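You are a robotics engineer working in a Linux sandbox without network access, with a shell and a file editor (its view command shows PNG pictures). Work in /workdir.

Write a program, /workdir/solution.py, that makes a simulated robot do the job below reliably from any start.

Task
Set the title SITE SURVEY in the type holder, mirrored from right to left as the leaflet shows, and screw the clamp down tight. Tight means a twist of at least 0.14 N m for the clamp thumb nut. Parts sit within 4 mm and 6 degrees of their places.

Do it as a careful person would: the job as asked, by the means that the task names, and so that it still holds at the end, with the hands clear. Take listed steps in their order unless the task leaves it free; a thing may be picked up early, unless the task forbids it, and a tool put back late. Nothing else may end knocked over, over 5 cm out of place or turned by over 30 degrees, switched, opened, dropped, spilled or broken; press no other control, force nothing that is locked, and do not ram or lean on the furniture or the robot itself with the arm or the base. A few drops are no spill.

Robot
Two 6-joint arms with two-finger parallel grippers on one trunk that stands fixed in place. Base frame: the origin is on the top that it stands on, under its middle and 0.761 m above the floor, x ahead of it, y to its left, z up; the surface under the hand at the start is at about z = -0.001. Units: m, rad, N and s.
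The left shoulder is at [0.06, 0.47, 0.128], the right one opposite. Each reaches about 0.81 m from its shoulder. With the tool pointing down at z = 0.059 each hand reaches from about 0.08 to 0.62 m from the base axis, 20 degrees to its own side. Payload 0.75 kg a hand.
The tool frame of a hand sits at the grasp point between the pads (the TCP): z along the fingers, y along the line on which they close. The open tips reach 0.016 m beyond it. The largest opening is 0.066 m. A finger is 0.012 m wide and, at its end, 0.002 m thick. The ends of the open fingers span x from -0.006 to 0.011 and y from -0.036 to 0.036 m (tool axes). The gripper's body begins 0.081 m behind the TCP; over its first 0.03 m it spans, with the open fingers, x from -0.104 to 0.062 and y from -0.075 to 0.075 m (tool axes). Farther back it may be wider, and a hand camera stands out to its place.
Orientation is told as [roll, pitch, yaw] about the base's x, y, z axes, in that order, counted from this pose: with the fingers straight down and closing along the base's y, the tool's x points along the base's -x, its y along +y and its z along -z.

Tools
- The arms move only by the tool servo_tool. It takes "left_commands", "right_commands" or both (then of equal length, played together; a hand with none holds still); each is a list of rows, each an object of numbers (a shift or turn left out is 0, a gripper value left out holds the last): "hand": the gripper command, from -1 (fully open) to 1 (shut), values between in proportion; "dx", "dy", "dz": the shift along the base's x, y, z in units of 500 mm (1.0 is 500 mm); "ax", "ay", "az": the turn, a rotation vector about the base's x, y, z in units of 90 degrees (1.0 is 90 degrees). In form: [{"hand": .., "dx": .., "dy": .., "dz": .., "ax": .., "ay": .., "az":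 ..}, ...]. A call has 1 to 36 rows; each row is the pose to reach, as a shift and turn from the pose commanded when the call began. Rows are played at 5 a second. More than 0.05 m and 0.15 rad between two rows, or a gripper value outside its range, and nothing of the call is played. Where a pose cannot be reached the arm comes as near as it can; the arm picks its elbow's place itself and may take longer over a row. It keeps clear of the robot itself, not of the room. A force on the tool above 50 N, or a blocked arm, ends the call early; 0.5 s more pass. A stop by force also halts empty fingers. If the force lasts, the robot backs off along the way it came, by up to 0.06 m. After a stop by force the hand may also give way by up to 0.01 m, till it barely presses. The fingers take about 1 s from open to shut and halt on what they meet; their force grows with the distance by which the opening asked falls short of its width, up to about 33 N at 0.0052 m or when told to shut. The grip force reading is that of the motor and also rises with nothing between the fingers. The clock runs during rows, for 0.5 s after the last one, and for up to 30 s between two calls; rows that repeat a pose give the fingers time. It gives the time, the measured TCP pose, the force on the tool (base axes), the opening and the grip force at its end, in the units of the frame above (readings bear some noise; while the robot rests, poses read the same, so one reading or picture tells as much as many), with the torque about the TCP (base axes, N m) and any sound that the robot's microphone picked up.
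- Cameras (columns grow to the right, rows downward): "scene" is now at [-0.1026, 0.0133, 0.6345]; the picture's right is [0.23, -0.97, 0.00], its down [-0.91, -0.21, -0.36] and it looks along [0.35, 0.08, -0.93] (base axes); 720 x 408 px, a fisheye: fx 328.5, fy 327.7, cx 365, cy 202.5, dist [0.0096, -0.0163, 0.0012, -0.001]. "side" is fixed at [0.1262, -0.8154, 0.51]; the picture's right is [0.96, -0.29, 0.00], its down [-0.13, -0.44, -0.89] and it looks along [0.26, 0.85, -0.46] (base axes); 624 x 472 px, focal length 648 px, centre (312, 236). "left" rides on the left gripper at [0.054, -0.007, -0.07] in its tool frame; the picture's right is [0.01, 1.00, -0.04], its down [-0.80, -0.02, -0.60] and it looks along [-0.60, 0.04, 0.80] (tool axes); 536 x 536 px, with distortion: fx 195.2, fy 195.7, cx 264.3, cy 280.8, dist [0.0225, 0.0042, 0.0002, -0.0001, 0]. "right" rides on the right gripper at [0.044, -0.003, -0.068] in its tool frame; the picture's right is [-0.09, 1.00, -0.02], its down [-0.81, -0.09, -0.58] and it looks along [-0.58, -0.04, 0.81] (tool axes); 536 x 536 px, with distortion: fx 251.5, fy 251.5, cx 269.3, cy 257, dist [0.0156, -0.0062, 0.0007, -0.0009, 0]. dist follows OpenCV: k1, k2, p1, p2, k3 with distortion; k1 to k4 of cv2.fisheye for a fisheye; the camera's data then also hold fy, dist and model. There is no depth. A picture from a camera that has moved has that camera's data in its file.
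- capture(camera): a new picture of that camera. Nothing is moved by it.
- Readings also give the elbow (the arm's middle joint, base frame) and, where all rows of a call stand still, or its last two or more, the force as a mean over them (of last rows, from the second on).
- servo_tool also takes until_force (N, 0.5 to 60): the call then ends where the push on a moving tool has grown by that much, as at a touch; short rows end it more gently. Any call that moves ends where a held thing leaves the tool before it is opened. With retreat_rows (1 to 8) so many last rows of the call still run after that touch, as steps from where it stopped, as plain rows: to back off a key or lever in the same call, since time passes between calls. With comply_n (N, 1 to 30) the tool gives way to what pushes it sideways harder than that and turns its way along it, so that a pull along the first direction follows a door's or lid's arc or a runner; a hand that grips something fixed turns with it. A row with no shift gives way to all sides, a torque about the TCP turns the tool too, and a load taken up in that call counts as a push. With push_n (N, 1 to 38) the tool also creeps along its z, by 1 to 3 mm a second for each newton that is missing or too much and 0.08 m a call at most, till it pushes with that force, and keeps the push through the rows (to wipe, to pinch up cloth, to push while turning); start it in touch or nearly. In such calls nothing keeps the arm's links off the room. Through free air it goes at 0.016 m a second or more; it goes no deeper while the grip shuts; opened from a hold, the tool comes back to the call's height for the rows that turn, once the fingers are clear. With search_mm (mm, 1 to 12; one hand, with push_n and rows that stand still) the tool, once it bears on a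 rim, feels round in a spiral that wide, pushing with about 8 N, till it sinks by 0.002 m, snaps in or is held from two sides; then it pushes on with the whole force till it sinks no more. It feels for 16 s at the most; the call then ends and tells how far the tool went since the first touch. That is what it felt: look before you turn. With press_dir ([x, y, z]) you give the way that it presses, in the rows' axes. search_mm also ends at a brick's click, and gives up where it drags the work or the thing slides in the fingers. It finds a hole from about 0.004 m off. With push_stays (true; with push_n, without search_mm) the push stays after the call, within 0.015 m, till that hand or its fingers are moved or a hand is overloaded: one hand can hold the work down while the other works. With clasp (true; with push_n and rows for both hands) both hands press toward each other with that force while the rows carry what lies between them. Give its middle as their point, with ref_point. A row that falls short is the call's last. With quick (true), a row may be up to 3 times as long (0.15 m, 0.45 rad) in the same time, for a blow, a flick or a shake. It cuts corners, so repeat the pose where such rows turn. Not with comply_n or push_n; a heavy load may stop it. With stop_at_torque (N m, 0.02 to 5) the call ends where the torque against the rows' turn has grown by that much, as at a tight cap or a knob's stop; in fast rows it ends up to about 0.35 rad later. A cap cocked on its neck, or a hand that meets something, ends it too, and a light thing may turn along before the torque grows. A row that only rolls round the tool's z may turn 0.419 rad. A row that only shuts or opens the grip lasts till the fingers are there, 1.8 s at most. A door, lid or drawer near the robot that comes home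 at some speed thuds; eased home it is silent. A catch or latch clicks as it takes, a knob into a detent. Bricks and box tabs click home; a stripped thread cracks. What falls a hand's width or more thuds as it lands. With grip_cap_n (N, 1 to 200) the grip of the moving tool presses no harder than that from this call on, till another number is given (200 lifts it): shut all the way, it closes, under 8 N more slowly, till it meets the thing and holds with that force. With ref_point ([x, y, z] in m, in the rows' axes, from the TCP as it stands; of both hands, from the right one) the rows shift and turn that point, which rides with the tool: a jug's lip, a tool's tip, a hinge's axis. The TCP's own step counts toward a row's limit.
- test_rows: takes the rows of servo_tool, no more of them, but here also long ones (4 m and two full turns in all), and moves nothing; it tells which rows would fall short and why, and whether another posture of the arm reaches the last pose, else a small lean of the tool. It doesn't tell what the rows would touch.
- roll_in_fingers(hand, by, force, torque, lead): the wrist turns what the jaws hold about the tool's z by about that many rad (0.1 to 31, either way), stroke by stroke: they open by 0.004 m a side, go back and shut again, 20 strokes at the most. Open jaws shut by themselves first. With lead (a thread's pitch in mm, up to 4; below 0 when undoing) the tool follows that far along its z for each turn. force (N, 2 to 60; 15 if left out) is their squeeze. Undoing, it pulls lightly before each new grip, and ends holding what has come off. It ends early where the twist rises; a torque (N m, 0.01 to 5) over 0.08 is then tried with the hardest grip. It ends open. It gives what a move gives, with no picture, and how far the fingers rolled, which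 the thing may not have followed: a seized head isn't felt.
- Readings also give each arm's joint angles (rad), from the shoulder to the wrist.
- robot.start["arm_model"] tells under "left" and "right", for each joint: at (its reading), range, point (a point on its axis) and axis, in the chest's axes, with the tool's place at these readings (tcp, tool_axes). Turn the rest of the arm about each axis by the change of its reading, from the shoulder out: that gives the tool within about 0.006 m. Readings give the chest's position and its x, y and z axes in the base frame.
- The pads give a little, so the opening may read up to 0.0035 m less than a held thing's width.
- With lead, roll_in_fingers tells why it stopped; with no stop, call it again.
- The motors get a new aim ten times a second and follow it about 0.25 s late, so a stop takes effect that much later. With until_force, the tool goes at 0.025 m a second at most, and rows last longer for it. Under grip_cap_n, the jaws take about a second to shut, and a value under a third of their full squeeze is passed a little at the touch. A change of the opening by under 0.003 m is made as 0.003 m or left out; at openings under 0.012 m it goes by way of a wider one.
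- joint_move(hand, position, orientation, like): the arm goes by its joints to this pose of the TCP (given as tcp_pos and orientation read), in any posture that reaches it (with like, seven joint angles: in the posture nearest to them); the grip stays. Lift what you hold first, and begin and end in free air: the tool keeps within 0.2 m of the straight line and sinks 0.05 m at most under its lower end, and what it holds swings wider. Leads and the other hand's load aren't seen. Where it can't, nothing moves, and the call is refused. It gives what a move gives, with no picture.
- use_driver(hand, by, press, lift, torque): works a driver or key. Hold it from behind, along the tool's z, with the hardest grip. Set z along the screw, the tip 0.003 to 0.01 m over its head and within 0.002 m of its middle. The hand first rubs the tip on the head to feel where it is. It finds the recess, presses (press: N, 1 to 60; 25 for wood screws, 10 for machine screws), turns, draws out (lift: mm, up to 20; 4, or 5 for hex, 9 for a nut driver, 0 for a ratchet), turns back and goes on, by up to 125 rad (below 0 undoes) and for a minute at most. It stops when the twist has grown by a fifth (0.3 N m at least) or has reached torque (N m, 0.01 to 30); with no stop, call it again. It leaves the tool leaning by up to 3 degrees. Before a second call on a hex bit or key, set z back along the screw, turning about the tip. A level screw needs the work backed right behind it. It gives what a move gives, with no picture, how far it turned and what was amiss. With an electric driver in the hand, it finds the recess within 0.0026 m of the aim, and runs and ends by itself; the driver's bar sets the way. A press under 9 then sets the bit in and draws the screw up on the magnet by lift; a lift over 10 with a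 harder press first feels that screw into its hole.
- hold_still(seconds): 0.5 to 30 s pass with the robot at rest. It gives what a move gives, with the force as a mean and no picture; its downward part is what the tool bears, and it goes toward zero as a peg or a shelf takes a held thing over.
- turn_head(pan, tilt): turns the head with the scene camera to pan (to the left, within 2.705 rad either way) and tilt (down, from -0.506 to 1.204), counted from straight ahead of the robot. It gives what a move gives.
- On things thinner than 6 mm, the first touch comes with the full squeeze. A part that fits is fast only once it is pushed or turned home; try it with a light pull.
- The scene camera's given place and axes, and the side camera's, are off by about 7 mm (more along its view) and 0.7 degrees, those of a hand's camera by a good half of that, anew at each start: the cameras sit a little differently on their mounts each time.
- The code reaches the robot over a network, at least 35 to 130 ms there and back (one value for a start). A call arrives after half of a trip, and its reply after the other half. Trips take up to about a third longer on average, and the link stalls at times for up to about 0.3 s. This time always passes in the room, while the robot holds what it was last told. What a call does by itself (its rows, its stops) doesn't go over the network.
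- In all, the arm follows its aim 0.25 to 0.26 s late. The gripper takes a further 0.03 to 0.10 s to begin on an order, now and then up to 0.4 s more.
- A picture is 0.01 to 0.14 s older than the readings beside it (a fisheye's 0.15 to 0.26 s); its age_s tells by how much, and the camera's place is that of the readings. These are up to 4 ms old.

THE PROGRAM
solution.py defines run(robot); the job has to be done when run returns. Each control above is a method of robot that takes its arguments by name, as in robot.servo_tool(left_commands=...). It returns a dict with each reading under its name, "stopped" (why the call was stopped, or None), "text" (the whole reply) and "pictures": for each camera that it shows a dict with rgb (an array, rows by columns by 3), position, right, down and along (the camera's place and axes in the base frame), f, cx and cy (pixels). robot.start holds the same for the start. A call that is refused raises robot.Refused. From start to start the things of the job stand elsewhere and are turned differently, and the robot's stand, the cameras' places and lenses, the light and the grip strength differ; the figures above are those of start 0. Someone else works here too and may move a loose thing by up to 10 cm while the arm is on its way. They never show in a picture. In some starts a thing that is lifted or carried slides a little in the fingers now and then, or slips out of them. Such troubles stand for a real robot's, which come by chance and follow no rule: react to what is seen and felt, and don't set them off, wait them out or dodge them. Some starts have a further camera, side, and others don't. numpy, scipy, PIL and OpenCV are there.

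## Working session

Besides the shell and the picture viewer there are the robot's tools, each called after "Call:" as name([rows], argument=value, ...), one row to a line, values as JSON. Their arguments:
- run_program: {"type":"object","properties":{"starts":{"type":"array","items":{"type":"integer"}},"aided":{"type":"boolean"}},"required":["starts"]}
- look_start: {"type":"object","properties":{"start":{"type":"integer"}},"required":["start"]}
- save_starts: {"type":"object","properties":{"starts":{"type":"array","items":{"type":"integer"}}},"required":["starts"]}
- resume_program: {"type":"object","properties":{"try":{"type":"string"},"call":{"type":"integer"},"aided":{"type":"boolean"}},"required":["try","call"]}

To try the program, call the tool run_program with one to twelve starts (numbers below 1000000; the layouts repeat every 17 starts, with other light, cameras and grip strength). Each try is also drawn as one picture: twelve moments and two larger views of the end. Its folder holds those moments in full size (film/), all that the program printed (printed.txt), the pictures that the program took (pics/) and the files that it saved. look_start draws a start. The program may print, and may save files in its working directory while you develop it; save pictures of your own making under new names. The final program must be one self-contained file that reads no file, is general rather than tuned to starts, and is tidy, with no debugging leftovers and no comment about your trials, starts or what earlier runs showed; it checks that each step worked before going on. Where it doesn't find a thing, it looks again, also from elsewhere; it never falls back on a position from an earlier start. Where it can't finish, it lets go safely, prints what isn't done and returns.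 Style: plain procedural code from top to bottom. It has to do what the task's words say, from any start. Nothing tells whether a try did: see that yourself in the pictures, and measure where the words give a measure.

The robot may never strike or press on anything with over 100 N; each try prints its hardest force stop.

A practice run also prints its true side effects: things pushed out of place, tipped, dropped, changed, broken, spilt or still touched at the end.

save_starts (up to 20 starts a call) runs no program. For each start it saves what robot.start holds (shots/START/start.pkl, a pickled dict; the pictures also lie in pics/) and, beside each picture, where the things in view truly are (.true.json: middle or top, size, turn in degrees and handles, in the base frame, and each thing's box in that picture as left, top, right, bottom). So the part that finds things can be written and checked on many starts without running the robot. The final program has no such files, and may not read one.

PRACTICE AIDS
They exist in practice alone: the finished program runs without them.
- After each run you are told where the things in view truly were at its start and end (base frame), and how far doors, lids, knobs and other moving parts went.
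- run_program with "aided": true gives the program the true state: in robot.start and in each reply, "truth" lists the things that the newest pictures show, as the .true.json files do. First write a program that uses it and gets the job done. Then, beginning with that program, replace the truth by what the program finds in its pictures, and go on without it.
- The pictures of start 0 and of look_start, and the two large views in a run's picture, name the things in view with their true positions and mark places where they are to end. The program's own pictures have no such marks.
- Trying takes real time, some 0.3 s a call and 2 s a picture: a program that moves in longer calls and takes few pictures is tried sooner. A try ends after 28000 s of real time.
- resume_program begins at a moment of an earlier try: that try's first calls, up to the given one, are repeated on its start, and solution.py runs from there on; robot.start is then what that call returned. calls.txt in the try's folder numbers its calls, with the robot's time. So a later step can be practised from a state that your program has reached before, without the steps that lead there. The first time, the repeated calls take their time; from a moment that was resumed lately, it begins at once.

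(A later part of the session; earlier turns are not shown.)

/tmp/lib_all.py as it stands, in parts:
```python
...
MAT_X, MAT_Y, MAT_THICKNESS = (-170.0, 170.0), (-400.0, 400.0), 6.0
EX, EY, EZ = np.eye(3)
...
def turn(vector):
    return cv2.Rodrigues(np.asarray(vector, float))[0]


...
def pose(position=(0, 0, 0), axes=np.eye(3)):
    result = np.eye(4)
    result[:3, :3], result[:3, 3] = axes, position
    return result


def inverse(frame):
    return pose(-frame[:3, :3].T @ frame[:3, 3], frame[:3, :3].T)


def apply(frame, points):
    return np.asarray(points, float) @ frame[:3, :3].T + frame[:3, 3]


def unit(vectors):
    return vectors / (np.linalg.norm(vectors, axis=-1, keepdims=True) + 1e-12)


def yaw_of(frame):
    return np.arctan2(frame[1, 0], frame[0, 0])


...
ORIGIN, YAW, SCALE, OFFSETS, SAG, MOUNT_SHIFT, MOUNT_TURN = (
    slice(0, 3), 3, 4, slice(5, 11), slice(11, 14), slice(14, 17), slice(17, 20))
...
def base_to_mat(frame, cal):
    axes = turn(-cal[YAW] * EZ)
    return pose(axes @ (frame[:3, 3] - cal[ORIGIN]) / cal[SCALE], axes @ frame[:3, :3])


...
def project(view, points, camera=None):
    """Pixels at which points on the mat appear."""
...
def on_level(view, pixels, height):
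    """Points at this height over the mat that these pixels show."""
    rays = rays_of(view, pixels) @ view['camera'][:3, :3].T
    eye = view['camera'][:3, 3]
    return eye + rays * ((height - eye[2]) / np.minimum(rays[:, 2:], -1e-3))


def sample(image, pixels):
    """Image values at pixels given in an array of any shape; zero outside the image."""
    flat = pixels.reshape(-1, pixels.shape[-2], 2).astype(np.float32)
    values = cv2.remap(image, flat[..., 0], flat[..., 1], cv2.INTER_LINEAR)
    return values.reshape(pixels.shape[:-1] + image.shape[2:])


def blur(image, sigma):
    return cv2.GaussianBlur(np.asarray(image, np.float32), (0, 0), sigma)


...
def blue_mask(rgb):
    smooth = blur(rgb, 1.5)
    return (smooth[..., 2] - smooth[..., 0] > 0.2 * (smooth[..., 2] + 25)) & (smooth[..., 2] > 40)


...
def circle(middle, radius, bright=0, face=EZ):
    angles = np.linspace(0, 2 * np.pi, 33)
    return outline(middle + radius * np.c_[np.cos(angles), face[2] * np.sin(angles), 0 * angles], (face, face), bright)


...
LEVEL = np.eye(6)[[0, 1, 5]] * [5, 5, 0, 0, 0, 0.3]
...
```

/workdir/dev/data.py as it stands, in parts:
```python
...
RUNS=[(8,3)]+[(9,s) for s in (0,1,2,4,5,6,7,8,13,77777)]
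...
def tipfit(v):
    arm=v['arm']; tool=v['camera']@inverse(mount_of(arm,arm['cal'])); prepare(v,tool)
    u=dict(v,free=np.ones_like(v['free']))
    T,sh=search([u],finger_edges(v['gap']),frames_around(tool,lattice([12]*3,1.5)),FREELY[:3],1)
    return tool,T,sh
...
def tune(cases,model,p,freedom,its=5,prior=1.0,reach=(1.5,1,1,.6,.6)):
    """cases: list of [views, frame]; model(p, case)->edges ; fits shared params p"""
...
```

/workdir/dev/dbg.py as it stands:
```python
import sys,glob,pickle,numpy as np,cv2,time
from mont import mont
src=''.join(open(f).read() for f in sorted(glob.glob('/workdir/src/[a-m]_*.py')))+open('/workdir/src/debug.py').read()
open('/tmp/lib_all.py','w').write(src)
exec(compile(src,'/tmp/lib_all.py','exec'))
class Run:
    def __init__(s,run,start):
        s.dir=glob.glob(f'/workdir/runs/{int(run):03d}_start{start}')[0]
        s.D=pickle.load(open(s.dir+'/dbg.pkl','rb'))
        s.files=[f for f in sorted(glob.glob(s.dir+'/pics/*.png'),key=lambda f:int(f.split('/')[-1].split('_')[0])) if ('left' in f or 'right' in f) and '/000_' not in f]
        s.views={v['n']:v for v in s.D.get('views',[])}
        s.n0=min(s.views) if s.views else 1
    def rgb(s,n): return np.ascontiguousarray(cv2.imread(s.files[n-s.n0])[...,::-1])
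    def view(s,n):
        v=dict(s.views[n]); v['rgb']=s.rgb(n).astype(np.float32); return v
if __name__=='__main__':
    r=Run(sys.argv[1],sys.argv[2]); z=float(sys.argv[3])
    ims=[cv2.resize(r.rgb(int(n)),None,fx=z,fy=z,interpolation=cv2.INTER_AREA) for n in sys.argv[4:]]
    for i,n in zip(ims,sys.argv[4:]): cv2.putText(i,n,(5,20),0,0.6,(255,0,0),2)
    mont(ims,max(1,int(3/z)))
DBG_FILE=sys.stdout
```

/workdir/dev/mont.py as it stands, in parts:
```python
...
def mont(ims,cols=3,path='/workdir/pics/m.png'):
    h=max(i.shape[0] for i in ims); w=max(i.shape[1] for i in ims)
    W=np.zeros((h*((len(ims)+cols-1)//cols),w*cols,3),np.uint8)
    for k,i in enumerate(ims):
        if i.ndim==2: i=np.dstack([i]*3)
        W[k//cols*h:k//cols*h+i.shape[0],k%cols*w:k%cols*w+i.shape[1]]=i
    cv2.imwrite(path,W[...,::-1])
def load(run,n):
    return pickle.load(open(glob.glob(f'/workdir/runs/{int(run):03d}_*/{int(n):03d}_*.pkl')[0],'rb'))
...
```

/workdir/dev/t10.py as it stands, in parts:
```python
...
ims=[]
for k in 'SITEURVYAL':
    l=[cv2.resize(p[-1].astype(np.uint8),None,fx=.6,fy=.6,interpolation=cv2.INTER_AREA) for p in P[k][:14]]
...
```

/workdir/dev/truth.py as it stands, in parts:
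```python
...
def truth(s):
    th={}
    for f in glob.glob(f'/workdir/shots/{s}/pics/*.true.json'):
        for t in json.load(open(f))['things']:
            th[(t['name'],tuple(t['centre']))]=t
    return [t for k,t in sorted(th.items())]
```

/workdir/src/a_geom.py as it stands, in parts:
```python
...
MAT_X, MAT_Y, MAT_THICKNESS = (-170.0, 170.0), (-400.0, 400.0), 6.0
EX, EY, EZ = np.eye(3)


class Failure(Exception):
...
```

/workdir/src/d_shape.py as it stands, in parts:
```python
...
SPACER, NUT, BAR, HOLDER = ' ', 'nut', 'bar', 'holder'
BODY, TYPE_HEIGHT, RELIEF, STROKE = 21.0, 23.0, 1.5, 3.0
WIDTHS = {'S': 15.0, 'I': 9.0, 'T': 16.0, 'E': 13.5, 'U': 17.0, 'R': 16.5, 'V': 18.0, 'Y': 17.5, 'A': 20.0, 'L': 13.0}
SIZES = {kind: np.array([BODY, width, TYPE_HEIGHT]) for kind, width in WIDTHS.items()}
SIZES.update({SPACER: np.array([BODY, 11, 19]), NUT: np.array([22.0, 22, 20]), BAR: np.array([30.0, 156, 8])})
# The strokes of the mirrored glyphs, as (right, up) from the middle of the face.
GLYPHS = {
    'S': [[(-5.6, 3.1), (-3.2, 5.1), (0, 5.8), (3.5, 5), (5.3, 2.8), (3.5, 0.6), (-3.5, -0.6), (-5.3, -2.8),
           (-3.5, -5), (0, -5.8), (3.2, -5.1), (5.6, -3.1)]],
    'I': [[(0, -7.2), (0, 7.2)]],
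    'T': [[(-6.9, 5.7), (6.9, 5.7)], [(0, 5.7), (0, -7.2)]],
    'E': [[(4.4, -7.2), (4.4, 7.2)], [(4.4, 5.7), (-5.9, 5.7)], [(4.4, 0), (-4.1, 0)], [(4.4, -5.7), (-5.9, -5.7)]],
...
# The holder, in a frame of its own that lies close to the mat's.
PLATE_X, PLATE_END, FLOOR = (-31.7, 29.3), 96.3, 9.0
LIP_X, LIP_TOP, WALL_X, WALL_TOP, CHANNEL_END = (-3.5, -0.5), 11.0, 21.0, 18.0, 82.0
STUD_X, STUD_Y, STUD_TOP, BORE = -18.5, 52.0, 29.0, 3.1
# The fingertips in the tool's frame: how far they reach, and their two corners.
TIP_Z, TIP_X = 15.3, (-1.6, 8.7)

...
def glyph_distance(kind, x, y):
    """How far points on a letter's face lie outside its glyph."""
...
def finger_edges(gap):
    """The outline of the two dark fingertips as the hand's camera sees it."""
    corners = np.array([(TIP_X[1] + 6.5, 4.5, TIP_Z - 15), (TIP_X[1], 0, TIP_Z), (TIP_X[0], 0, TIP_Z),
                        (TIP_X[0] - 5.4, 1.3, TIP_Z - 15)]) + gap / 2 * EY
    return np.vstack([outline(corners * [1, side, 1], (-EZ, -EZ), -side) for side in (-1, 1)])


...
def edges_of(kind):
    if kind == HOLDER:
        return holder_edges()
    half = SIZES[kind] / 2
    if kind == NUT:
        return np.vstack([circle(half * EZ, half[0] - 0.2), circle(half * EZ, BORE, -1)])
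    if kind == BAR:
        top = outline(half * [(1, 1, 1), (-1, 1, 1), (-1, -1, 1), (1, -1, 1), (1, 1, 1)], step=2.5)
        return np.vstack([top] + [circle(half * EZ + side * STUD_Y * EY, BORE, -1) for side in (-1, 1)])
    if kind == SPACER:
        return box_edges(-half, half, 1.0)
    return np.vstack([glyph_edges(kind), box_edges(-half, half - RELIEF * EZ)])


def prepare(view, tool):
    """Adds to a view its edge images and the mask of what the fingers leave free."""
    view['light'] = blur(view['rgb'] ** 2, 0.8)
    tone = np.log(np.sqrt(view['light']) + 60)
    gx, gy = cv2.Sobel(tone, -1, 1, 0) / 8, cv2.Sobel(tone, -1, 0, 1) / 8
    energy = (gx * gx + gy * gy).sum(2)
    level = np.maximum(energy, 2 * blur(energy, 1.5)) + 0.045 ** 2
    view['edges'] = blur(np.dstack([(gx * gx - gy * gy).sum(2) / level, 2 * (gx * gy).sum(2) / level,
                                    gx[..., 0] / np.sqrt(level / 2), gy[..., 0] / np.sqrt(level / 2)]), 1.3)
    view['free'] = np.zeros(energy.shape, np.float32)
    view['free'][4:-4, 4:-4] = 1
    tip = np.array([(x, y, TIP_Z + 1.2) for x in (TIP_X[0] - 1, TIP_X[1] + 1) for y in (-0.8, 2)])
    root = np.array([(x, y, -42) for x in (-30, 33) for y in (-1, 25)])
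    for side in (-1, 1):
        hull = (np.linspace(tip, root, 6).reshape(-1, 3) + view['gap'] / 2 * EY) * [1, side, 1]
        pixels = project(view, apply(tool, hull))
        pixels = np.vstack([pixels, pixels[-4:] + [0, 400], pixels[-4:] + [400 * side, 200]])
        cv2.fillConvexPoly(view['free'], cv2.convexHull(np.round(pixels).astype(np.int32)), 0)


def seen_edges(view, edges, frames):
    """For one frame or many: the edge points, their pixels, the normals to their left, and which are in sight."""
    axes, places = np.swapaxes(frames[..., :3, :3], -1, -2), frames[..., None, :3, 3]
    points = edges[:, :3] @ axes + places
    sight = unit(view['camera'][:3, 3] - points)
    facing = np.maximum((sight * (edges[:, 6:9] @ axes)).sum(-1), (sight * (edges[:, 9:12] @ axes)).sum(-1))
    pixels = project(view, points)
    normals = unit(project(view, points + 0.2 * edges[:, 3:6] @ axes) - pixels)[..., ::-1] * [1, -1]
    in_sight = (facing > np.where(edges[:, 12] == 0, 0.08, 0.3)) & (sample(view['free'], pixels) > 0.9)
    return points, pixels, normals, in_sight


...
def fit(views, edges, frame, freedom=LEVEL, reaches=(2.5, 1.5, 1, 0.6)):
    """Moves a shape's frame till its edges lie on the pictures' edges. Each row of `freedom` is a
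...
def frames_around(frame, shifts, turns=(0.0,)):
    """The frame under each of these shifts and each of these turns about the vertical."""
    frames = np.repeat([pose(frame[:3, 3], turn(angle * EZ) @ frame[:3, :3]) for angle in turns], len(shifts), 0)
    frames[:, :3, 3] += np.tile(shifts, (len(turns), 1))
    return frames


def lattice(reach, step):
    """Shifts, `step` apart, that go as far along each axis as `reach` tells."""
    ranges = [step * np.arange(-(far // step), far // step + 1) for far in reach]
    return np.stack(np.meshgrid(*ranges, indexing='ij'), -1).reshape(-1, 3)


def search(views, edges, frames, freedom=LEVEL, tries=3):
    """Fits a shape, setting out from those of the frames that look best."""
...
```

```bash
cd /workdir && python3 - <<'E'
s=open('/workdir/src/d_shape.py').read()
s=s.replace("""(TIP_X[1] + 6.5, 4.5, TIP_Z - 15), (TIP_X[1], 0, TIP_Z), (TIP_X[0], 0, TIP_Z),
                        (TIP_X[0] - 5.4, 1.3, TIP_Z - 15)]""","""(TIP_X[1] + 2.7, 7.7, TIP_Z - 15), (TIP_X[1], -0.1, TIP_Z), (TIP_X[0], -0.1, TIP_Z),
                        (TIP_X[0] - 5.1, 1.3, TIP_Z - 15)]""").replace("TIP_Z, TIP_X = 15.3, (-1.6, 8.7)","TIP_Z, TIP_X = 15.7, (-1.4, 9.1)")
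a=s.index("    tip = np.array([(x, y, TIP_Z + 1.2)"); b=s.index("def seen_edges")
s=s[:a]+"""    tip = np.array([(TIP_X[0] - 0.7, -0.8, TIP_Z + 0.7), (TIP_X[1] + 0.7, -0.8, TIP_Z + 0.7)] * 2)
    root = np.array([(-29, 5, -60), (-29, 90, -60), (26, 90, -40), (26, 20, -40)])
    for side in (-1, 1):
        hull = (np.linspace(tip, root, 6).reshape(-1, 3) + view['gap'] / 2 * EY) * [1, side, 1]
        cv2.fillConvexPoly(view['free'], cv2.convexHull(np.round(project(view, apply(tool, hull))).astype(np.int32)), 0)


"""+s[b:]
open('/workdir/src/d_shape.py','w').write(s)
E
cat > src/e_find.py <<'E'
# ---------------------------------------------------------------- finding the parts

def ground_at(place):
    on_mat = MAT_X[0] < place[0] < MAT_X[1] and MAT_Y[0] < place[1] < MAT_Y[1]
    return 0.0 if on_mat else -MAT_THICKNESS


def standing(kind, place, yaw=0.0):
    """The frame of a part that stands upright at this place."""
    return pose([place[0], place[1], ground_at(place) + SIZES[kind][2] / 2], turn(yaw * EZ))


def sight_quality(view, points):
    """Best where the camera looks straight down, and nil where it doesn't see the point."""
    return sample(view['free'], project(view, points)) * np.maximum(unit(view['camera'][:3, 3] - points)[..., 2], 0) ** 6


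def best_views(views, place, count):
    around = place + lattice([12, 12, 0], 12)
    qualities = [sight_quality(view, around).min() for view in views]
    return [views[i] for i in np.argsort(qualities)[::-1][:count] if qualities[i] > 0.05]


def spots(views):
    """Places where something small stands out from its surroundings."""
    points = np.stack(np.meshgrid(np.arange(-270, 200, 2), np.arange(-420, 420, 2), [12], indexing='ij'), -1)[:, :, 0]
    total, weights = 0, 0.02
    for view in views:
        top = sample(blur(view['rgb'], 0.8), project(view, points))
        background = cv2.medianBlur(top.astype(np.uint8), 33)
        contrast = np.linalg.norm(np.log(top + 30) - np.log(background + 30.0), axis=2)
        weight = cv2.erode(sight_quality(view, points), np.ones((5, 5)))
        total, weights = total + weight * np.clip((contrast - 0.15) / 0.35, 0, 1), weights + weight
    bumps = blur(total / weights, 2.5)
    peaks = (bumps == cv2.dilate(bumps, np.ones((11, 11)))) & (bumps > 0.25)
    return [np.r_[place[:2], ground_at(place) + 12] for place in points[peaks]]


FACE_HALF = 13


@functools.cache
def face_patterns():
    """The letters' faces at every turn and the nut's top, a pixel to the millimetre, with their masks."""
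    x, y = np.mgrid[-FACE_HALF:FACE_HALF + 1, -FACE_HALF:FACE_HALF + 1].reshape(2, -1)
    labels, shades, masks = [(NUT, 0.0)], [np.tanh(np.hypot(x, y) - BORE)], [np.hypot(x, y) < SIZES[NUT][0] / 2 - 1.5]
    for kind in GLYPHS:
        for yaw in np.radians(np.arange(0, 360, 10)):
            up, left = x * np.cos(yaw) + y * np.sin(yaw), y * np.cos(yaw) - x * np.sin(yaw)
            labels.append((kind, yaw))
            shades.append(-np.tanh(glyph_distance(kind, up, left)))
            masks.append((np.abs(up) < BODY / 2 - 1.2) & (np.abs(left) < WIDTHS[kind] / 2 - 0.9))
    masks = np.array(masks, np.float32)
    shades = masks * (shades - (shades * masks).sum(1, keepdims=True) / masks.sum(1, keepdims=True))
    return labels, unit(shades).astype(np.float32).T, masks.T


def read_face(view, place, reach=10):
    """Which letter or nut stands upright near this place: its kind, its frame, and the likeness."""
    labels, shades, masks = face_patterns()
    shifts = lattice([reach + FACE_HALF] * 2 + [0], 1).reshape(2 * (reach + FACE_HALF) + 1, -1, 3)
    middle = np.r_[place[:2], ground_at(place) + TYPE_HEIGHT]
    top = sample(view['rgb'][..., 0], project(view, middle + shifts))
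    windows = np.lib.stride_tricks.sliding_window_view(top - top.mean(), (2 * FACE_HALF + 1,) * 2).reshape(-1, len(masks))
    areas = masks.sum(0)
    likeness = windows @ shades / np.sqrt(windows ** 2 @ masks - (windows @ masks) ** 2 / areas + 25 * areas)
    evidence = -np.sqrt(areas) * np.log(1 - np.maximum(likeness, 0) ** 2)
    where, which = np.unravel_index(evidence.argmax(), evidence.shape)
    kind, yaw = labels[which]
    pixel = project(view, middle + lattice([reach, reach, 0], 1)[where])
    return kind, standing(kind, on_level(view, pixel, ground_at(place) + SIZES[kind][2])[0], yaw), likeness[where, which]


def seek_spacer(views, place):
    frames = frames_around(standing(SPACER, place), lattice([7.5, 7.5, 0], 1.5), np.radians(np.arange(0, 180, 10)))
    return search(views, edges_of(SPACER), frames)


def seek_holder(views):
    frames = frames_around(np.eye(4), lattice([4, 4, 0], 1), np.radians(np.arange(-2, 2.1, 1)))
    return search(views, edges_of(HOLDER), frames)


def seek_bar(views, holder):
    """The bar is the longest dark thing on the mat beside the holder."""
    height = 14.0
    points = np.stack(np.meshgrid(np.arange(-230, 170, 2), np.arange(-300, 300, 2), [height], indexing='ij'), -1)[:, :, 0]
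    total, weights = 0, 0.02
    for view in views:
        blue = blue_mask(view['rgb'])
        dark = ~blue & (view['rgb'][..., 2] < np.median(view['rgb'][..., 2][blue]))
        weight = sight_quality(view, points)
        total, weights = total + weight * sample(dark.astype(np.float32), project(view, points)), weights + weight
    local = apply(inverse(holder), points)
    dark = total / weights * ((np.abs(local[..., 0]) > 45) | (np.abs(local[..., 1]) > 110))
    x, y = np.mgrid[-90:91:2, -90:91:2]
    matches, yaws = [], np.radians(np.arange(-90, 90, 5))
    for yaw in yaws:
        beyond = np.max(np.abs(np.dstack([x, y]) @ turn(yaw * EZ)[:2, :2]) - SIZES[BAR][:2] / 2, 2)
        matches.append(cv2.filter2D(dark, -1, 1.5 * (beyond < 0) - 0.5 * (beyond < 10), borderType=cv2.BORDER_CONSTANT))
    which, row, column = np.unravel_index(np.argmax(matches), np.shape(matches))
    rough = pose(points[row, column] - SIZES[BAR][2] / 2 * EZ, turn(yaws[which] * EZ))
    frames = frames_around(rough, lattice([6, 6, 0], 1.5), np.radians(np.arange(-6, 6.1, 1.5)))
    return search(best_views(views, rough[:3, 3], 4), edges_of(BAR), frames)


E
cd dev && cat >> data.py <<'E'
def prepared(r,n):
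    v=r.view(n); name=v['arm']['name']
    if not hasattr(r,'tools'): r.tools={}
    if name not in r.tools:
        k=[m for m in r.views if r.views[m]['arm']['name']==name][:3]
        w,T,sh=max([(w,)+tipfit(w)[1:] for w in map(r.view,k)],key=lambda x:x[2]); r.tools[name]=inverse(w['camera'])@T
    prepare(v,v['camera']@r.tools[name]); return v
def all_things(r):
    out={}
    for n in r.views:
        for t in r.D['truth'][n]:
            if 'centre' in t and 'yaw' in t: out.setdefault((t['name'],tuple(t['centre'])),t)
    from truth import truth
    b=[t for t in truth(int(r.dir.split('start')[-1])) if t['name']=='type job board']+[t for t in out.values() if t['name']=='type job board']
    cal=r.views[max(r.views)]['arm']['cal'].copy(); cal[ORIGIN]=1000*np.array(b[0]['centre']); res=[]
    for t in out.values():
        nm=t['name']; kind=nm[6].upper() if nm.startswith('brass') else {'word spacer':' ','clamp thumb nut':'nut','type clamp bar':'bar'}.get(nm)
        if kind: res.append((kind,base_to_mat(pose(1000*np.array(t['centre']),turn(np.radians(t['yaw']+90)*EZ)),cal),t.get('tilt',0)))
    return res
E
cat > t16.py <<'E'
from data import *
found={}
for run,s in RUNS:
    r=Run(run,s); V=[prepared(r,n) for n in r.views if r.views[n].get('survey')]; TH=all_things(r)
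    t=time.time(); H,sh=seek_holder(best_views(V,np.zeros(3),4)); B,sb=seek_bar(V,H); sp=spots(V)
    tb=[T for k,T,_ in TH if k=='bar'][0]
    print('\n==',s,len(V),'holder',H[:2,3],round(np.degrees(yaw_of(H)),2),round(sh,2),'bar',(B-tb)[:2,3],round(sb,2),len(sp))
    found[run,s]=[(HOLDER,H),(BAR,B)]; used=set(); junk=[]
    for p in sp:
        vs=best_views(V,p,2)
        if not vs: continue
        k,F,l=max([read_face(v,p) for v in vs],key=lambda x:x[2])
        F,sh=fit(vs,edges_of(k),F)
        S,ss=seek_spacer(best_views(V,p,3),p) if l<.8 else (None,0)
        i=int(np.argmin([np.linalg.norm(T[:2,3]-p[:2]) for _,T,_ in TH])); d=np.linalg.norm(TH[i][1][:2,3]-p[:2])
        if d<15:
            used.add(i); print(f'{TH[i][0]}{"" if k==TH[i][0] else "->"+k} d{d:.0f} {l:.2f} {sh:.2f}'+(f' sp{ss:.2f}' if ss else ''),end=' | ')
            if k==TH[i][0] and TH[i][2]<3: found[run,s].append((k,F))
            if TH[i][0]==' ' and ss: found[run,s].append((' ',S))
        else: junk.append((l,sh,ss))
    print('junk max',np.max(junk,0),'missed',[(k,T[:2,3]) for i,(k,T,_) in enumerate(TH) if i not in used and (len(V)>6 or T[1,3]>0)],round(time.time()-t,1))
pickle.dump(found,open('found.pkl','wb'))
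E
python3 t16.py
```

```text
== 3 12 holder [ 0.09 -0.1 ] 0.01 0.79 bar [ 0.2  -0.32] 0.53 59
Y->L d1 0.68 0.25 sp0.52 | R d3 0.96 0.82 | S d6 0.89 0.86 | U d3 0.94 0.85 | I d2 0.91 0.82 | E d1 0.91 0.83 | T d2 0.94 0.82 | nut d13 0.94 0.96 | L d1 0.98 0.79 | nut d2 0.95 0.96 | nut d1 0.94 0.96 | V d1 0.95 0.81 | S d1 0.96 0.85 |  ->L d9 0.76 0.19 sp0.85 | A d1 0.95 0.80 | E d2 0.92 0.87 | junk max [0.83 0.38 0.7 ] missed [('bar', array([-100.09,    7.97]))] 3.6

== 0 12 holder [ 0.18 -0.26] 0.05 0.85 bar [-0.08 -0.43] 0.54 62
E d2 0.92 0.86 |  ->L d5 0.71 0.24 sp0.82 | V d3 0.94 0.84 | S d2 0.96 0.80 | nut d3 0.93 0.94 | U d0 0.95 0.85 | L d1 0.97 0.79 | Y d4 0.94 0.86 | S d3 0.96 0.81 | I d2 0.93 0.86 | E d2 0.89 0.81 | nut d5 0.95 0.95 | T d4 0.97 0.86 | A d2 0.95 0.69 | R d4 0.96 0.82 | junk max [0.84 0.45 0.66] missed [('bar', array([-113.92,   -4.04]))] 4.1

== 1 6 holder [-0.09 -0.48] -0.02 0.73 bar [0.01 0.57] 0.58 42
T d1 0.90 0.83 | R d3 0.93 0.76 | E d8 0.95 0.87 | Y d1 0.96 0.84 | U d0 0.94 0.83 | bar->nut d9 0.27 0.13 sp0.31 | I d4 0.92 0.80 | V d2 0.95 0.79 | nut d1 0.96 0.97 |  ->L d10 0.73 0.22 sp0.82 | junk max [0.81 0.41 0.7 ] missed [] 2.0

== 2 12 holder [-0.  -0.2] 0.02 0.73 bar [ 0.91 -0.43] 0.55 52
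U->L d8 0.79 0.29 sp0.39 | E d7 0.95 0.79 |  ->L d8 0.70 0.22 sp0.84 | S d1 0.94 0.75 | S d1 0.94 0.82 | Y d3 0.95 0.81 | nut d4 0.96 0.96 | nut d2 0.94 0.90 | L d1 0.96 0.80 | V d6 0.96 0.86 | E d2 0.97 0.77 | I d1 0.90 0.81 | R d3 0.91 0.82 | A d2 0.94 0.50 | T d4 0.96 0.85 | junk max [0.84 0.32 0.66] missed [('bar', array([-108.86,    0.37]))] 3.2

== 4 12 holder [0.12 0.05] 0.1 0.73 bar [0.71 0.21] 0.56 54
U d1 0.93 0.78 | E d0 0.90 0.52 | S d2 0.96 0.67 | T d2 0.94 0.79 | R d2 0.92 0.79 | Y d4 0.94 0.82 | S d1 0.96 0.84 | nut d2 0.95 0.95 | E d6 0.90 0.84 | L d3 0.96 0.67 | V d3 0.95 0.77 | I d3 0.93 0.81 |  ->L d10 0.75 0.17 sp0.85 | A d9 0.92 0.73 | nut d14 0.91 0.96 | nut d5 0.93 0.96 | junk max [0.9  0.42 0.5 ] missed [('bar', array([-108.58,   -0.09])), ('T', array([-136.72,  192.88]))] 3.4

== 5 12 holder [0.15 0.52] -0.03 0.8 bar [ 0.31 -0.12] 0.57 54
 ->L d3 0.79 0.24 sp0.85 | nut d5 0.95 0.92 | E d2 0.96 0.86 | R d0 0.92 0.85 | T d1 0.95 0.86 | Y d3 0.94 0.86 | S d1 0.92 0.86 | L d4 0.96 0.82 | I d3 0.93 0.86 | U d6 0.94 0.88 | nut d12 0.96 0.94 | E d4 0.96 0.87 | V d3 0.95 0.87 | A d3 0.93 0.84 | S d4 0.93 0.86 | junk max [0.83 0.34 0.55] missed [('bar', array([-102.45,   -4.01]))] 3.1

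== 6 6 holder [ 0.19 -0.48] 0.07 0.83 bar [ 0.03 -2.16] 0.59 42
nut d5 0.96 0.88 |  ->L d3 0.80 0.22 | U d13 0.97 0.79 | S d5 0.93 0.84 | V d4 0.98 0.83 | Y d7 0.95 0.82 | T d9 0.95 0.86 | I d6 0.92 0.88 | junk max [0.95 0.96 0.66] missed [('bar', array([-113.69,    2.65])), ('nut', array([-35.22, 273.37]))] 1.8

== 7 12 holder [ 0.16 -0.34] 0.02 0.81 bar [-0.41 -0.35] 0.57 59
E d2 0.96 0.82 | nut d1 0.96 0.95 | I d3 0.95 0.84 | nut d2 0.95 0.97 | S d0 0.95 0.79 | V d3 0.92 0.86 | L d3 0.96 0.79 | R d4 0.94 0.81 | U d1 0.95 0.83 | T d3 0.94 0.83 | Y d5 0.95 0.87 | E d3 0.92 0.84 | S d3 0.95 0.80 | A d5 0.96 0.71 |  ->L d8 0.79 0.28 sp0.88 | junk max [0.89 0.52 0.67] missed [('bar', array([-114.12,    5.45]))] 3.6

== 8 12 holder [ 0.   -0.04] 0.02 0.76 bar [-0.08  0.67] 0.51 64
 ->L d1 0.80 0.20 sp0.72 | nut d11 0.94 0.83 | I d2 0.89 0.86 | nut d8 0.95 0.83 | V d2 0.97 0.78 | T d3 0.96 0.84 | S d1 0.93 0.87 | E d1 0.93 0.82 | L d5 0.98 0.81 | Y d2 0.91 0.85 | E d3 0.90 0.86 | U d3 0.96 0.80 | R d6 0.93 0.85 | A d4 0.96 0.60 | S d3 0.92 0.85 | junk max [0.84 0.42 0.7 ] missed [('bar', array([-106.84,    3.87])), ('nut', array([ -32.45, -308.32]))] 3.7

== 13 6 holder [ 0.28 -0.53] -0.03 0.78 bar [-0.83  1.99] 0.54 37
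I->L d4 0.77 0.18 sp0.37 | T d4 0.95 0.83 | nut d2 0.96 0.95 | Y d3 0.94 0.85 | U d4 0.96 0.83 |  ->L d4 0.75 0.28 sp0.82 | junk max [0.81 0.56 0.56] missed [] 1.7

== 77777 12 holder [ 0.2  -0.17] -0.01 0.8 bar [ 0.79 -0.29] 0.61 51
U->L d3 0.69 0.19 sp0.52 | E d4 0.93 0.87 |  ->L d11 0.72 0.22 sp0.52 | S d1 0.89 0.81 | S d1 0.90 0.86 | nut d9 0.95 0.96 | Y d3 0.95 0.82 | nut d1 0.96 0.96 | L d1 0.97 0.79 | V d8 0.97 0.85 | E d1 0.96 0.83 | I d3 0.92 0.79 | R d3 0.90 0.90 | A d2 0.96 0.54 | T d3 0.95 0.86 | junk max [0.84 0.43 0.75] missed [('bar', array([-108.79,    0.33]))] 3.0
```

```bash
cd /workdir/dev && cat > t17.py <<'E'
from data import *
import collections
found=pickle.load(open('found.pkl','rb'))
C=collections.defaultdict(list)
for run,s in [(8,3),(9,0),(9,2),(9,5),(9,7),(9,8)]:
    r=Run(run,s); V=[]
    for n in r.views:
        v=prepared(r,n); del v['edges'],v['rgb']; v['free']=v['free'].astype(np.uint8); V.append(v)
    for k,F in found[run,s]:
        P=F[:3,3]; vs=[v for v in V if np.linalg.norm(v['camera'][:3,3]-P)<(260 if k not in(BAR,HOLDER) else 300) and unit(v['camera'][:3,3]-P)[2]>.6 and sample(v['free'],project(v,P+lattice([10,10,0],10))).min()>0]
        if len(vs)>1: C[k].append([vs,F])
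for k in 'SITEURVY':
    E0=edges_of(k); g=E0[:,12]!=0; h=SIZES[k]/2
    def model(p,c):
        E=E0.copy(); E[~g,0]*=p[0]/21; E[~g,1]*=p[1]/WIDTHS[k]; E[~g,2]=(E[~g,2]+11.5)*p[2]/21.5-11.5; E[g,2]=p[3]-11.5; E[g,:2]+=p[4:6]; return E
    print(k,end=' '); tune(C[k],model,[21,WIDTHS[k],21.5,23,0,0],LEVEL)
E0=edges_of(' ')
def model(p,c):
    E=E0.copy(); E[:,0]*=p[0]/21; E[:,1]*=p[1]/11; E[:,2]=(E[:,2]+9.5)*p[2]/19-9.5; return E
tune(C[' '],model,[21,11,19],LEVEL)
tune(C[NUT],lambda p,c:np.vstack([circle((p[0]-10)*EZ,p[1])[:64:1][:32*1] if 0 else edges_of(NUT)*np.where(edges_of(NUT)[:,12:]==0,np.r_[p[1]/10.8,p[1]/10.8,(p[0]-10)/10,[1]*10],np.r_[p[2]/3.1,p[2]/3.1,(p[0]-10)/10,[1]*10])]),[20,10.8,3.1],LEVEL)
E0=edges_of(BAR); g=E0[:,12]!=0
def model(p,c):
    E=E0.copy(); E[~g,0]*=p[0]/30; E[~g,1]*=p[1]/156; E[:,2]+=p[2]-14; sg=np.sign(E[g,1]); E[g,1]=(E[g,1]-sg*52)*p[4]/3.1+sg*p[3]; E[g,0]*=p[4]/3.1; return E
tune(C[BAR],model,[30,156,14,52,3.1],LEVEL)
E0=edges_of(HOLDER)
def model(p,c):
    E=E0.copy()
    for i,x in enumerate((-31.7,29.3,21,-3.5)): E[np.abs(E0[:,0]-x)<1e-6,0]=p[i]
    for i,y in enumerate((96.3,82)): m=np.abs(np.abs(E0[:,1])-y)<1e-6; E[m,1]*=p[4+i]/y
    for i,z in enumerate((9,18)): E[np.abs(E0[:,2]-z)<1e-6,2]=p[6+i]
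    return E
tune(C[HOLDER],model,[-31.7,29.3,21,-3.5,96.3,82,9,18],LEVEL)
print(np.array([c[1][:2,3] for c in C[HOLDER]]).T)
ims=[]
for k,z,hx in ((HOLDER,9,40),(HOLDER,18,40),(HOLDER,29,40),(BAR,4,22)):
    X,Y=np.meshgrid(np.arange(hx,-hx,-.25),np.arange(105,-105,-.25),indexing='ij'); P=np.stack([X,Y,0*X+z],-1); acc=0;w=1e-6
    for vs,F in C[k]:
        for v in vs:
            q=sight_quality(v,apply(F,P))[...,None]**.5; acc=acc+q*sample(v['light'],project(v,apply(F,P))); w=w+q
    im=np.clip(np.sqrt(acc/w)*(1.3 if k==HOLDER else 2),0,255).astype(np.uint8); im[(hx%10)*4::40,20::40]=(255,0,0); ims.append(im)
mont(ims,2)
E
python3 t17.py
```

```text
S [21.01 15.04 20.54 23.11  0.05 -0.03] n 12 share [0.79 0.82 0.86 0.88]
I [20.94  9.04 20.77 23.2   0.09 -0.01] n 6 share [0.77 0.81 0.86 0.87]
T [20.99 15.81 20.77 23.26 -0.04  0.  ] n 6 share [0.83 0.84 0.87 0.89]
E [20.8  13.65 20.69 23.16 -0.06  0.07] n 12 share [0.79 0.82 0.85 0.88]
U [21.11 17.01 20.63 23.13  0.03  0.01] n 5 share [0.84 0.84 0.86 0.88]
R [20.96 16.4  20.94 23.24 -0.07  0.05] n 6 share [0.8  0.81 0.84 0.87]
V [20.86 18.15 20.6  23.26  0.05  0.03] n 6 share [0.81 0.82 0.85 0.87]
Y [21.02 17.75 20.82 23.23  0.09 -0.01] n 5 share [0.86 0.86 0.88 0.88]
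[20.93 10.59 18.75] n 5 share [0.75 0.79 0.85 0.88]
[20.08 10.79  3.27] n 13 share [0.79 0.89 0.95 0.97]
[ 30.17 156.49  14.04  52.05   3.27] n 6 share [0.57 0.57 0.59 0.6 ]
[-31.84  29.65  20.81  -3.52  95.85  82.44   9.56  18.58] n 6 share [0.88 0.88 0.9  0.92]
[[ 0.12  0.09  0.09  0.21  0.25  0.15]
 [-0.02 -0.16 -0.03  0.03 -0.1  -0.02]]
```

View /workdir/pics/m.png

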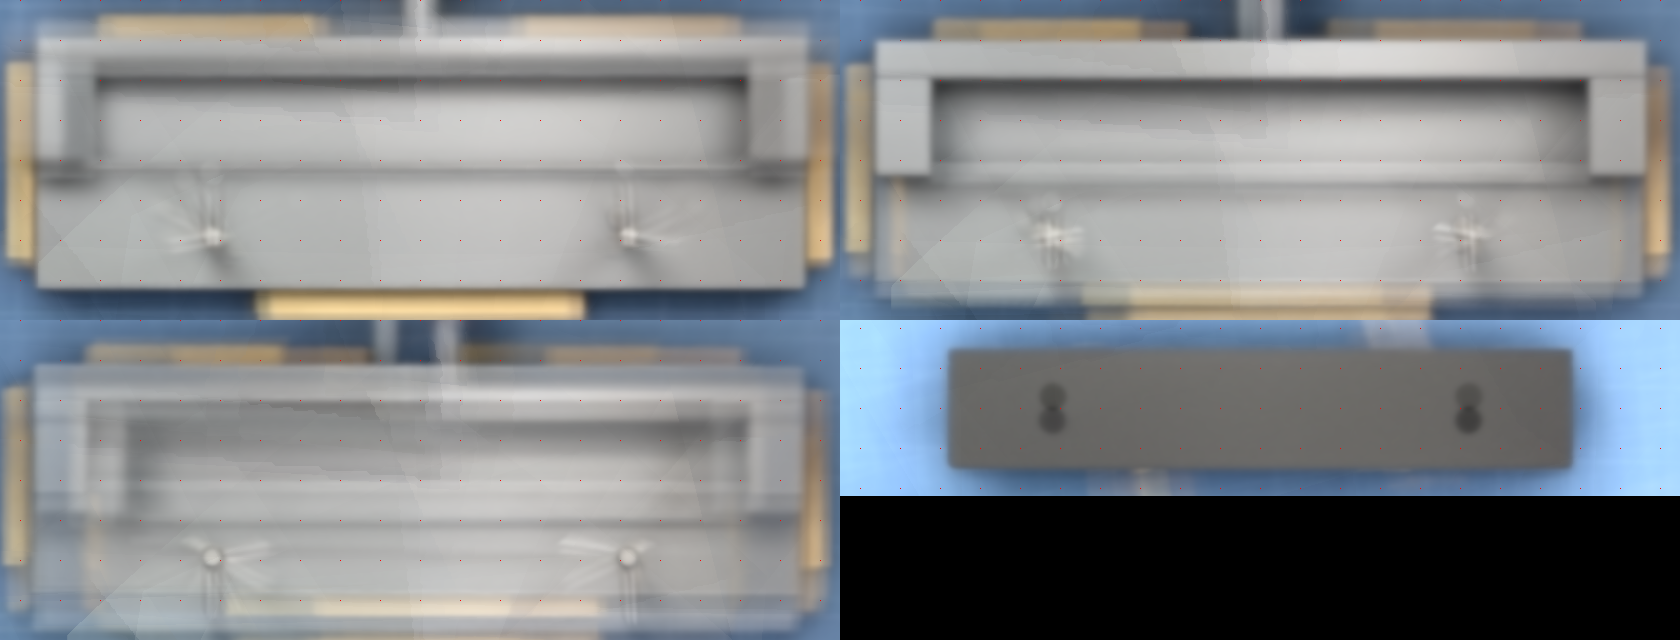

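```bash
cd /workdir/dev && cat > t18.py <<'E'
from data import *
found=pickle.load(open('found.pkl','rb'))
ims=[];ends=[]
for run,s in RUNS:
    r=Run(run,s); F=found[run,s][1][1]; tb=[T for k,T,_ in all_things(r) if k=='bar'][0]
    if tb[:3,0]@F[:3,0]<0: F=F@pose(axes=turn(np.pi*EZ))
    V=[prepared(r,n) for n in r.views if r.views[n].get('survey')]
    o=[]
    for y in (-52,52):
        v=best_views(V,apply(F,[0,y,4]),1)
        if v: o.append(sample(v[0]['rgb'][...,1],project(v[0],apply(F,[[-3,y,4],[3,y,4]]))).round())
    print(s,round(np.degrees(yaw_of(F))),o)
    for n,v in r.views.items():
        for y in (-1,1):
            P=apply(F,[0,78*y,0]); d=apply(inverse(F),v['camera'][:3,3])-[0,78*y,0]; u=project(v,P)
            if 50<u[0]<486 and 50<u[1]<400 and (u[1]<220 or abs(u[0]-268)<40): ends.append((unit(d)[1]*y/np.linalg.norm(d),run,s,n,u,F,y))
ends.sort(key=lambda e:-e[0])
for q,run,s,n,u,F,y in ends[:8]:
    v=Run(run,s).view(n); X,Z=np.meshgrid(np.arange(-22,22,.125),np.arange(10,-12,-.125))
    im=np.clip(sample(v['rgb'],project(v,apply(F,np.stack([X,0*X+78.2*y,Z],-1))))*2.5,0,255).astype(np.uint8); im[::16,::16]=(255,0,0); ims.append(im)
mont(ims,4)
E
python3 t18.py; ls /workdir/pics
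```

```text
3 172 [array([ 0., 35.], dtype=float32), array([ 1., 27.], dtype=float32)]
0 178 [array([ 0., 46.], dtype=float32), array([ 4., 62.], dtype=float32)]
1 171 [array([ 0., 40.], dtype=float32), array([ 2., 44.], dtype=float32)]
2 0 [array([ 0., 47.], dtype=float32), array([ 2., 46.], dtype=float32)]
4 180 [array([ 0., 37.], dtype=float32), array([ 0., 47.], dtype=float32)]
5 174 [array([ 0., 40.], dtype=float32), array([ 0., 34.], dtype=float32)]
6 -9 [array([ 1., 41.], dtype=float32), array([ 0., 38.], dtype=float32)]
7 -18 [array([ 0., 58.], dtype=float32), array([ 0., 49.], dtype=float32)]
8 1 [array([ 0., 48.], dtype=float32), array([ 0., 43.], dtype=float32)]
13 -176 [array([ 1., 44.], dtype=float32), array([ 1., 44.], dtype=float32)]
77777 0 [array([ 0., 42.], dtype=float32), array([ 0., 52.], dtype=float32)]
m.png
sides.png
```

View /workdir/pics/m.png

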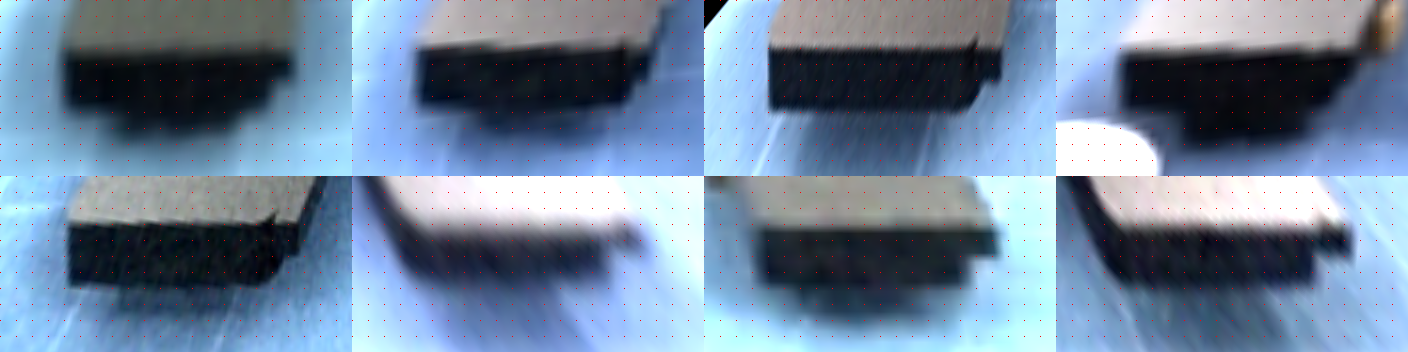

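```bash
cd /workdir && python3 - <<'E'
s=open('src/d_shape.py').read()
s=s.replace("21.0, 23.0, 1.5, 3.0","21.0, 23.2, 2.5, 3.0")
s=s.replace("'T': 16.0, 'E': 13.5, 'U': 17.0, 'R': 16.5, 'V': 18.0, 'Y': 17.5","'T': 15.8, 'E': 13.6, 'U': 17.0, 'R': 16.4, 'V': 18.1, 'Y': 17.7")
s=s.replace("[BODY, 11, 19]","[BODY, 10.6, 18.8]").replace("[30.0, 156, 8]","[30.1, 156.4, 8]")
s=s.replace("(-31.7, 29.3), 96.3, 9.0","(-31.7, 29.8), 95.9, 9.4")
s=s.replace("(-3.5, -0.5), 11.0, 21.0, 18.0, 82.0","(-3.4, -0.4), 11.4, 21.0, 18.5, 82.4")
s=s.replace("STUD_X, STUD_Y, STUD_TOP, BORE = -18.5, 52.0, 29.0, 3.1","STUD_X, STUD_Y, STUD_TOP, BORE, BORE_X = -18.8, 52.0, 29.0, 3.25, -3.0")
s=s.replace("circle(half * EZ + side * STUD_Y * EY, BORE, -1)","circle([BORE_X, side * STUD_Y, half[2]], BORE, -1)")
open('src/d_shape.py','w').write(s)
s=open('src/e_find.py').read()
s=s.replace("""        contrast = np.linalg.norm(np.log(top + 30) - np.log(background + 30.0), axis=2)
""","""        change = np.log(top + 30) - np.log(background + 30.0)
        contrast = np.hypot(1.6 * change.mean(2), 2 * (change[..., 2] - change[..., 0]))
""")
s=s.replace("""    return search(best_views(views, rough[:3, 3], 4), edges_of(BAR), frames)
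""","""    views = best_views(views, rough[:3, 3], 4)
    either_way = [search(views, edges_of(BAR), frames @ way) for way in (np.eye(4), HALF_TURN)]
    return max(either_way, key=lambda found: found[1])
""")
open('src/e_find.py','w').write(s)
s=open('src/a_geom.py').read()
s=s.replace("EX, EY, EZ = np.eye(3)\n","EX, EY, EZ = np.eye(3)\nHALF_TURN = np.diag([-1.0, -1, 1, 1])\n")
open('src/a_geom.py','w').write(s)
E
cd dev && python3 t16.py | sed 's/[A-Z] d[0-9]* 0.[89][0-9] 0.[789][0-9] | //g' | grep -v '^$' && cat > t19.py <<'E'
from data import *
found=pickle.load(open('found.pkl','rb')); C=[]
for run,s in [(8,3),(9,0),(9,2),(9,5),(9,7),(9,8)]:
    r=Run(run,s); F=found[run,s][1][1]
    C.append([best_views([prepared(r,n) for n in r.views if np.linalg.norm(r.views[n]['camera'][:3,3]-F[:3,3])<280],F[:3,3],8),F])
E0=edges_of(BAR); g=E0[:,12]!=0
def model(p,c):
    E=E0.copy(); E[~g,0]*=p[0]/30.1; E[~g,1]*=p[1]/156.4; E[:,2]+=p[2]-14; sg=np.sign(E[g,1]); E[g,1]=(E[g,1]-sg*52)*p[4]/3.25+sg*p[3]; E[g,0]=(E[g,0]+3)*p[4]/3.25+p[5]; return E
tune(C,model,[30.1,156.4,14,52,3.25,-3],LEVEL)
E
python3 t19.py
```

```text
== 3 12 holder [ 0.   -0.03] -0.01 0.92 bar [ 0.13 -0.67] 0.78 55
Y->L d1 0.68 0.26 sp0.51 | nut d2 0.94 0.97 | nut d3 0.94 0.96 |  ->L d5 0.76 0.19 sp0.88 | junk max [0.83 0.36 0.69] missed [('bar', array([-100.09,    7.97]))] 3.9
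== 0 12 holder [-0.02 -0.17] -0.03 0.93 bar [-0.1  -0.71] 0.8 59
 ->L d1 0.76 0.26 sp0.85 | nut d3 0.93 0.95 | nut d3 0.94 0.95 | A d1 0.96 0.65 | junk max [0.82 0.4  0.86] missed [('bar', array([-113.92,   -4.04]))] 4.2
== 1 6 holder [-0.04 -0.12] -0.01 0.88 bar [0.02 0.61] 0.85 37
nut d1 0.96 0.97 |  ->L d5 0.72 0.24 sp0.83 | junk max [0.81 0.41 0.76] missed [] 2.0
== 2 12 holder [-0.04 -0.08] 0.0 0.85 bar [ 0.92 -0.33] 0.78 48
U d6 0.88 0.39 |  ->L d2 0.69 0.23 sp0.84 | nut d3 0.94 0.96 | nut d1 0.94 0.90 | A d2 0.94 0.49 | junk max [0.8  0.34 0.64] missed [('bar', array([-108.86,    0.37]))] 3.3
== 4 12 holder [-0.04 -0.09] 0.02 0.83 bar [0.7  0.18] 0.82 50
E d0 0.91 0.56 | nut d2 0.95 0.95 | L d3 0.96 0.68 |  ->L d4 0.75 0.26 sp0.87 | nut d2 0.93 0.94 | junk max [0.89 0.53 0.5 ] missed [('bar', array([-108.58,   -0.09])), ('T', array([-136.72,  192.88]))] 3.7
== 5 12 holder [ 0.04 -0.  ] -0.02 0.93 bar [ 0.29 -0.15] 0.83 50
 ->L d3 0.79 0.24 sp0.84 | nut d2 0.94 0.92 | nut d2 0.94 0.95 | junk max [0.81 0.31 0.58] missed [('bar', array([-102.45,   -4.01]))] 3.3
== 6 6 holder [0.1 0. ] 0.06 0.93 bar [ 0.04 -2.18] 0.87 39
nut d4 0.94 0.88 |  ->L d3 0.80 0.22 | bar->L d14 0.53 0.20 sp0.26 | nut d9 0.95 0.95 | junk max [0.9  0.3  0.55] missed [] 1.7
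== 7 12 holder [ 0.09 -0.12] -0.01 0.9 bar [-0.38 -0.33] 0.83 59
nut d1 0.95 0.96 | nut d2 0.94 0.97 |  ->L d4 0.79 0.30 sp0.89 | junk max [0.84 0.51 0.67] missed [('bar', array([-114.12,    5.45]))] 4.4
== 8 12 holder [-0.02 -0.03] 0.0 0.88 bar [-0.07  0.78] 0.72 61
 ->L d1 0.79 0.21 sp0.74 | nut d3 0.94 0.83 | nut d4 0.97 0.96 | A d3 0.95 0.61 | junk max [0.82 0.42 0.63] missed [('bar', array([-106.84,    3.87]))] 4.2
== 13 6 holder [-0.13 -0.05] -0.03 0.9 bar [-0.85  2.2 ] 0.78 39
I->L d4 0.77 0.18 sp0.39 | nut d3 0.95 0.96 | bar->L d14 0.62 0.20 sp0.56 |  ->L d0 0.76 0.28 sp0.84 | junk max [0.81 0.57 0.58] missed [] 2.2
== 77777 12 holder [ 0.01 -0.04] -0.0 0.91 bar [ 0.81 -0.32] 0.85 46
U->L d3 0.69 0.20 sp0.51 |  ->L d3 0.72 0.22 sp0.76 | nut d2 0.94 0.97 | nut d1 0.95 0.96 | A d1 0.96 0.52 | junk max [0.8  0.42 0.65] missed [('bar', array([-108.79,    0.33]))] 3.3
[ 30.17 156.48  14.03  51.99   3.33  -3.01] n 6 share [0.77 0.79 0.82 0.84]
```

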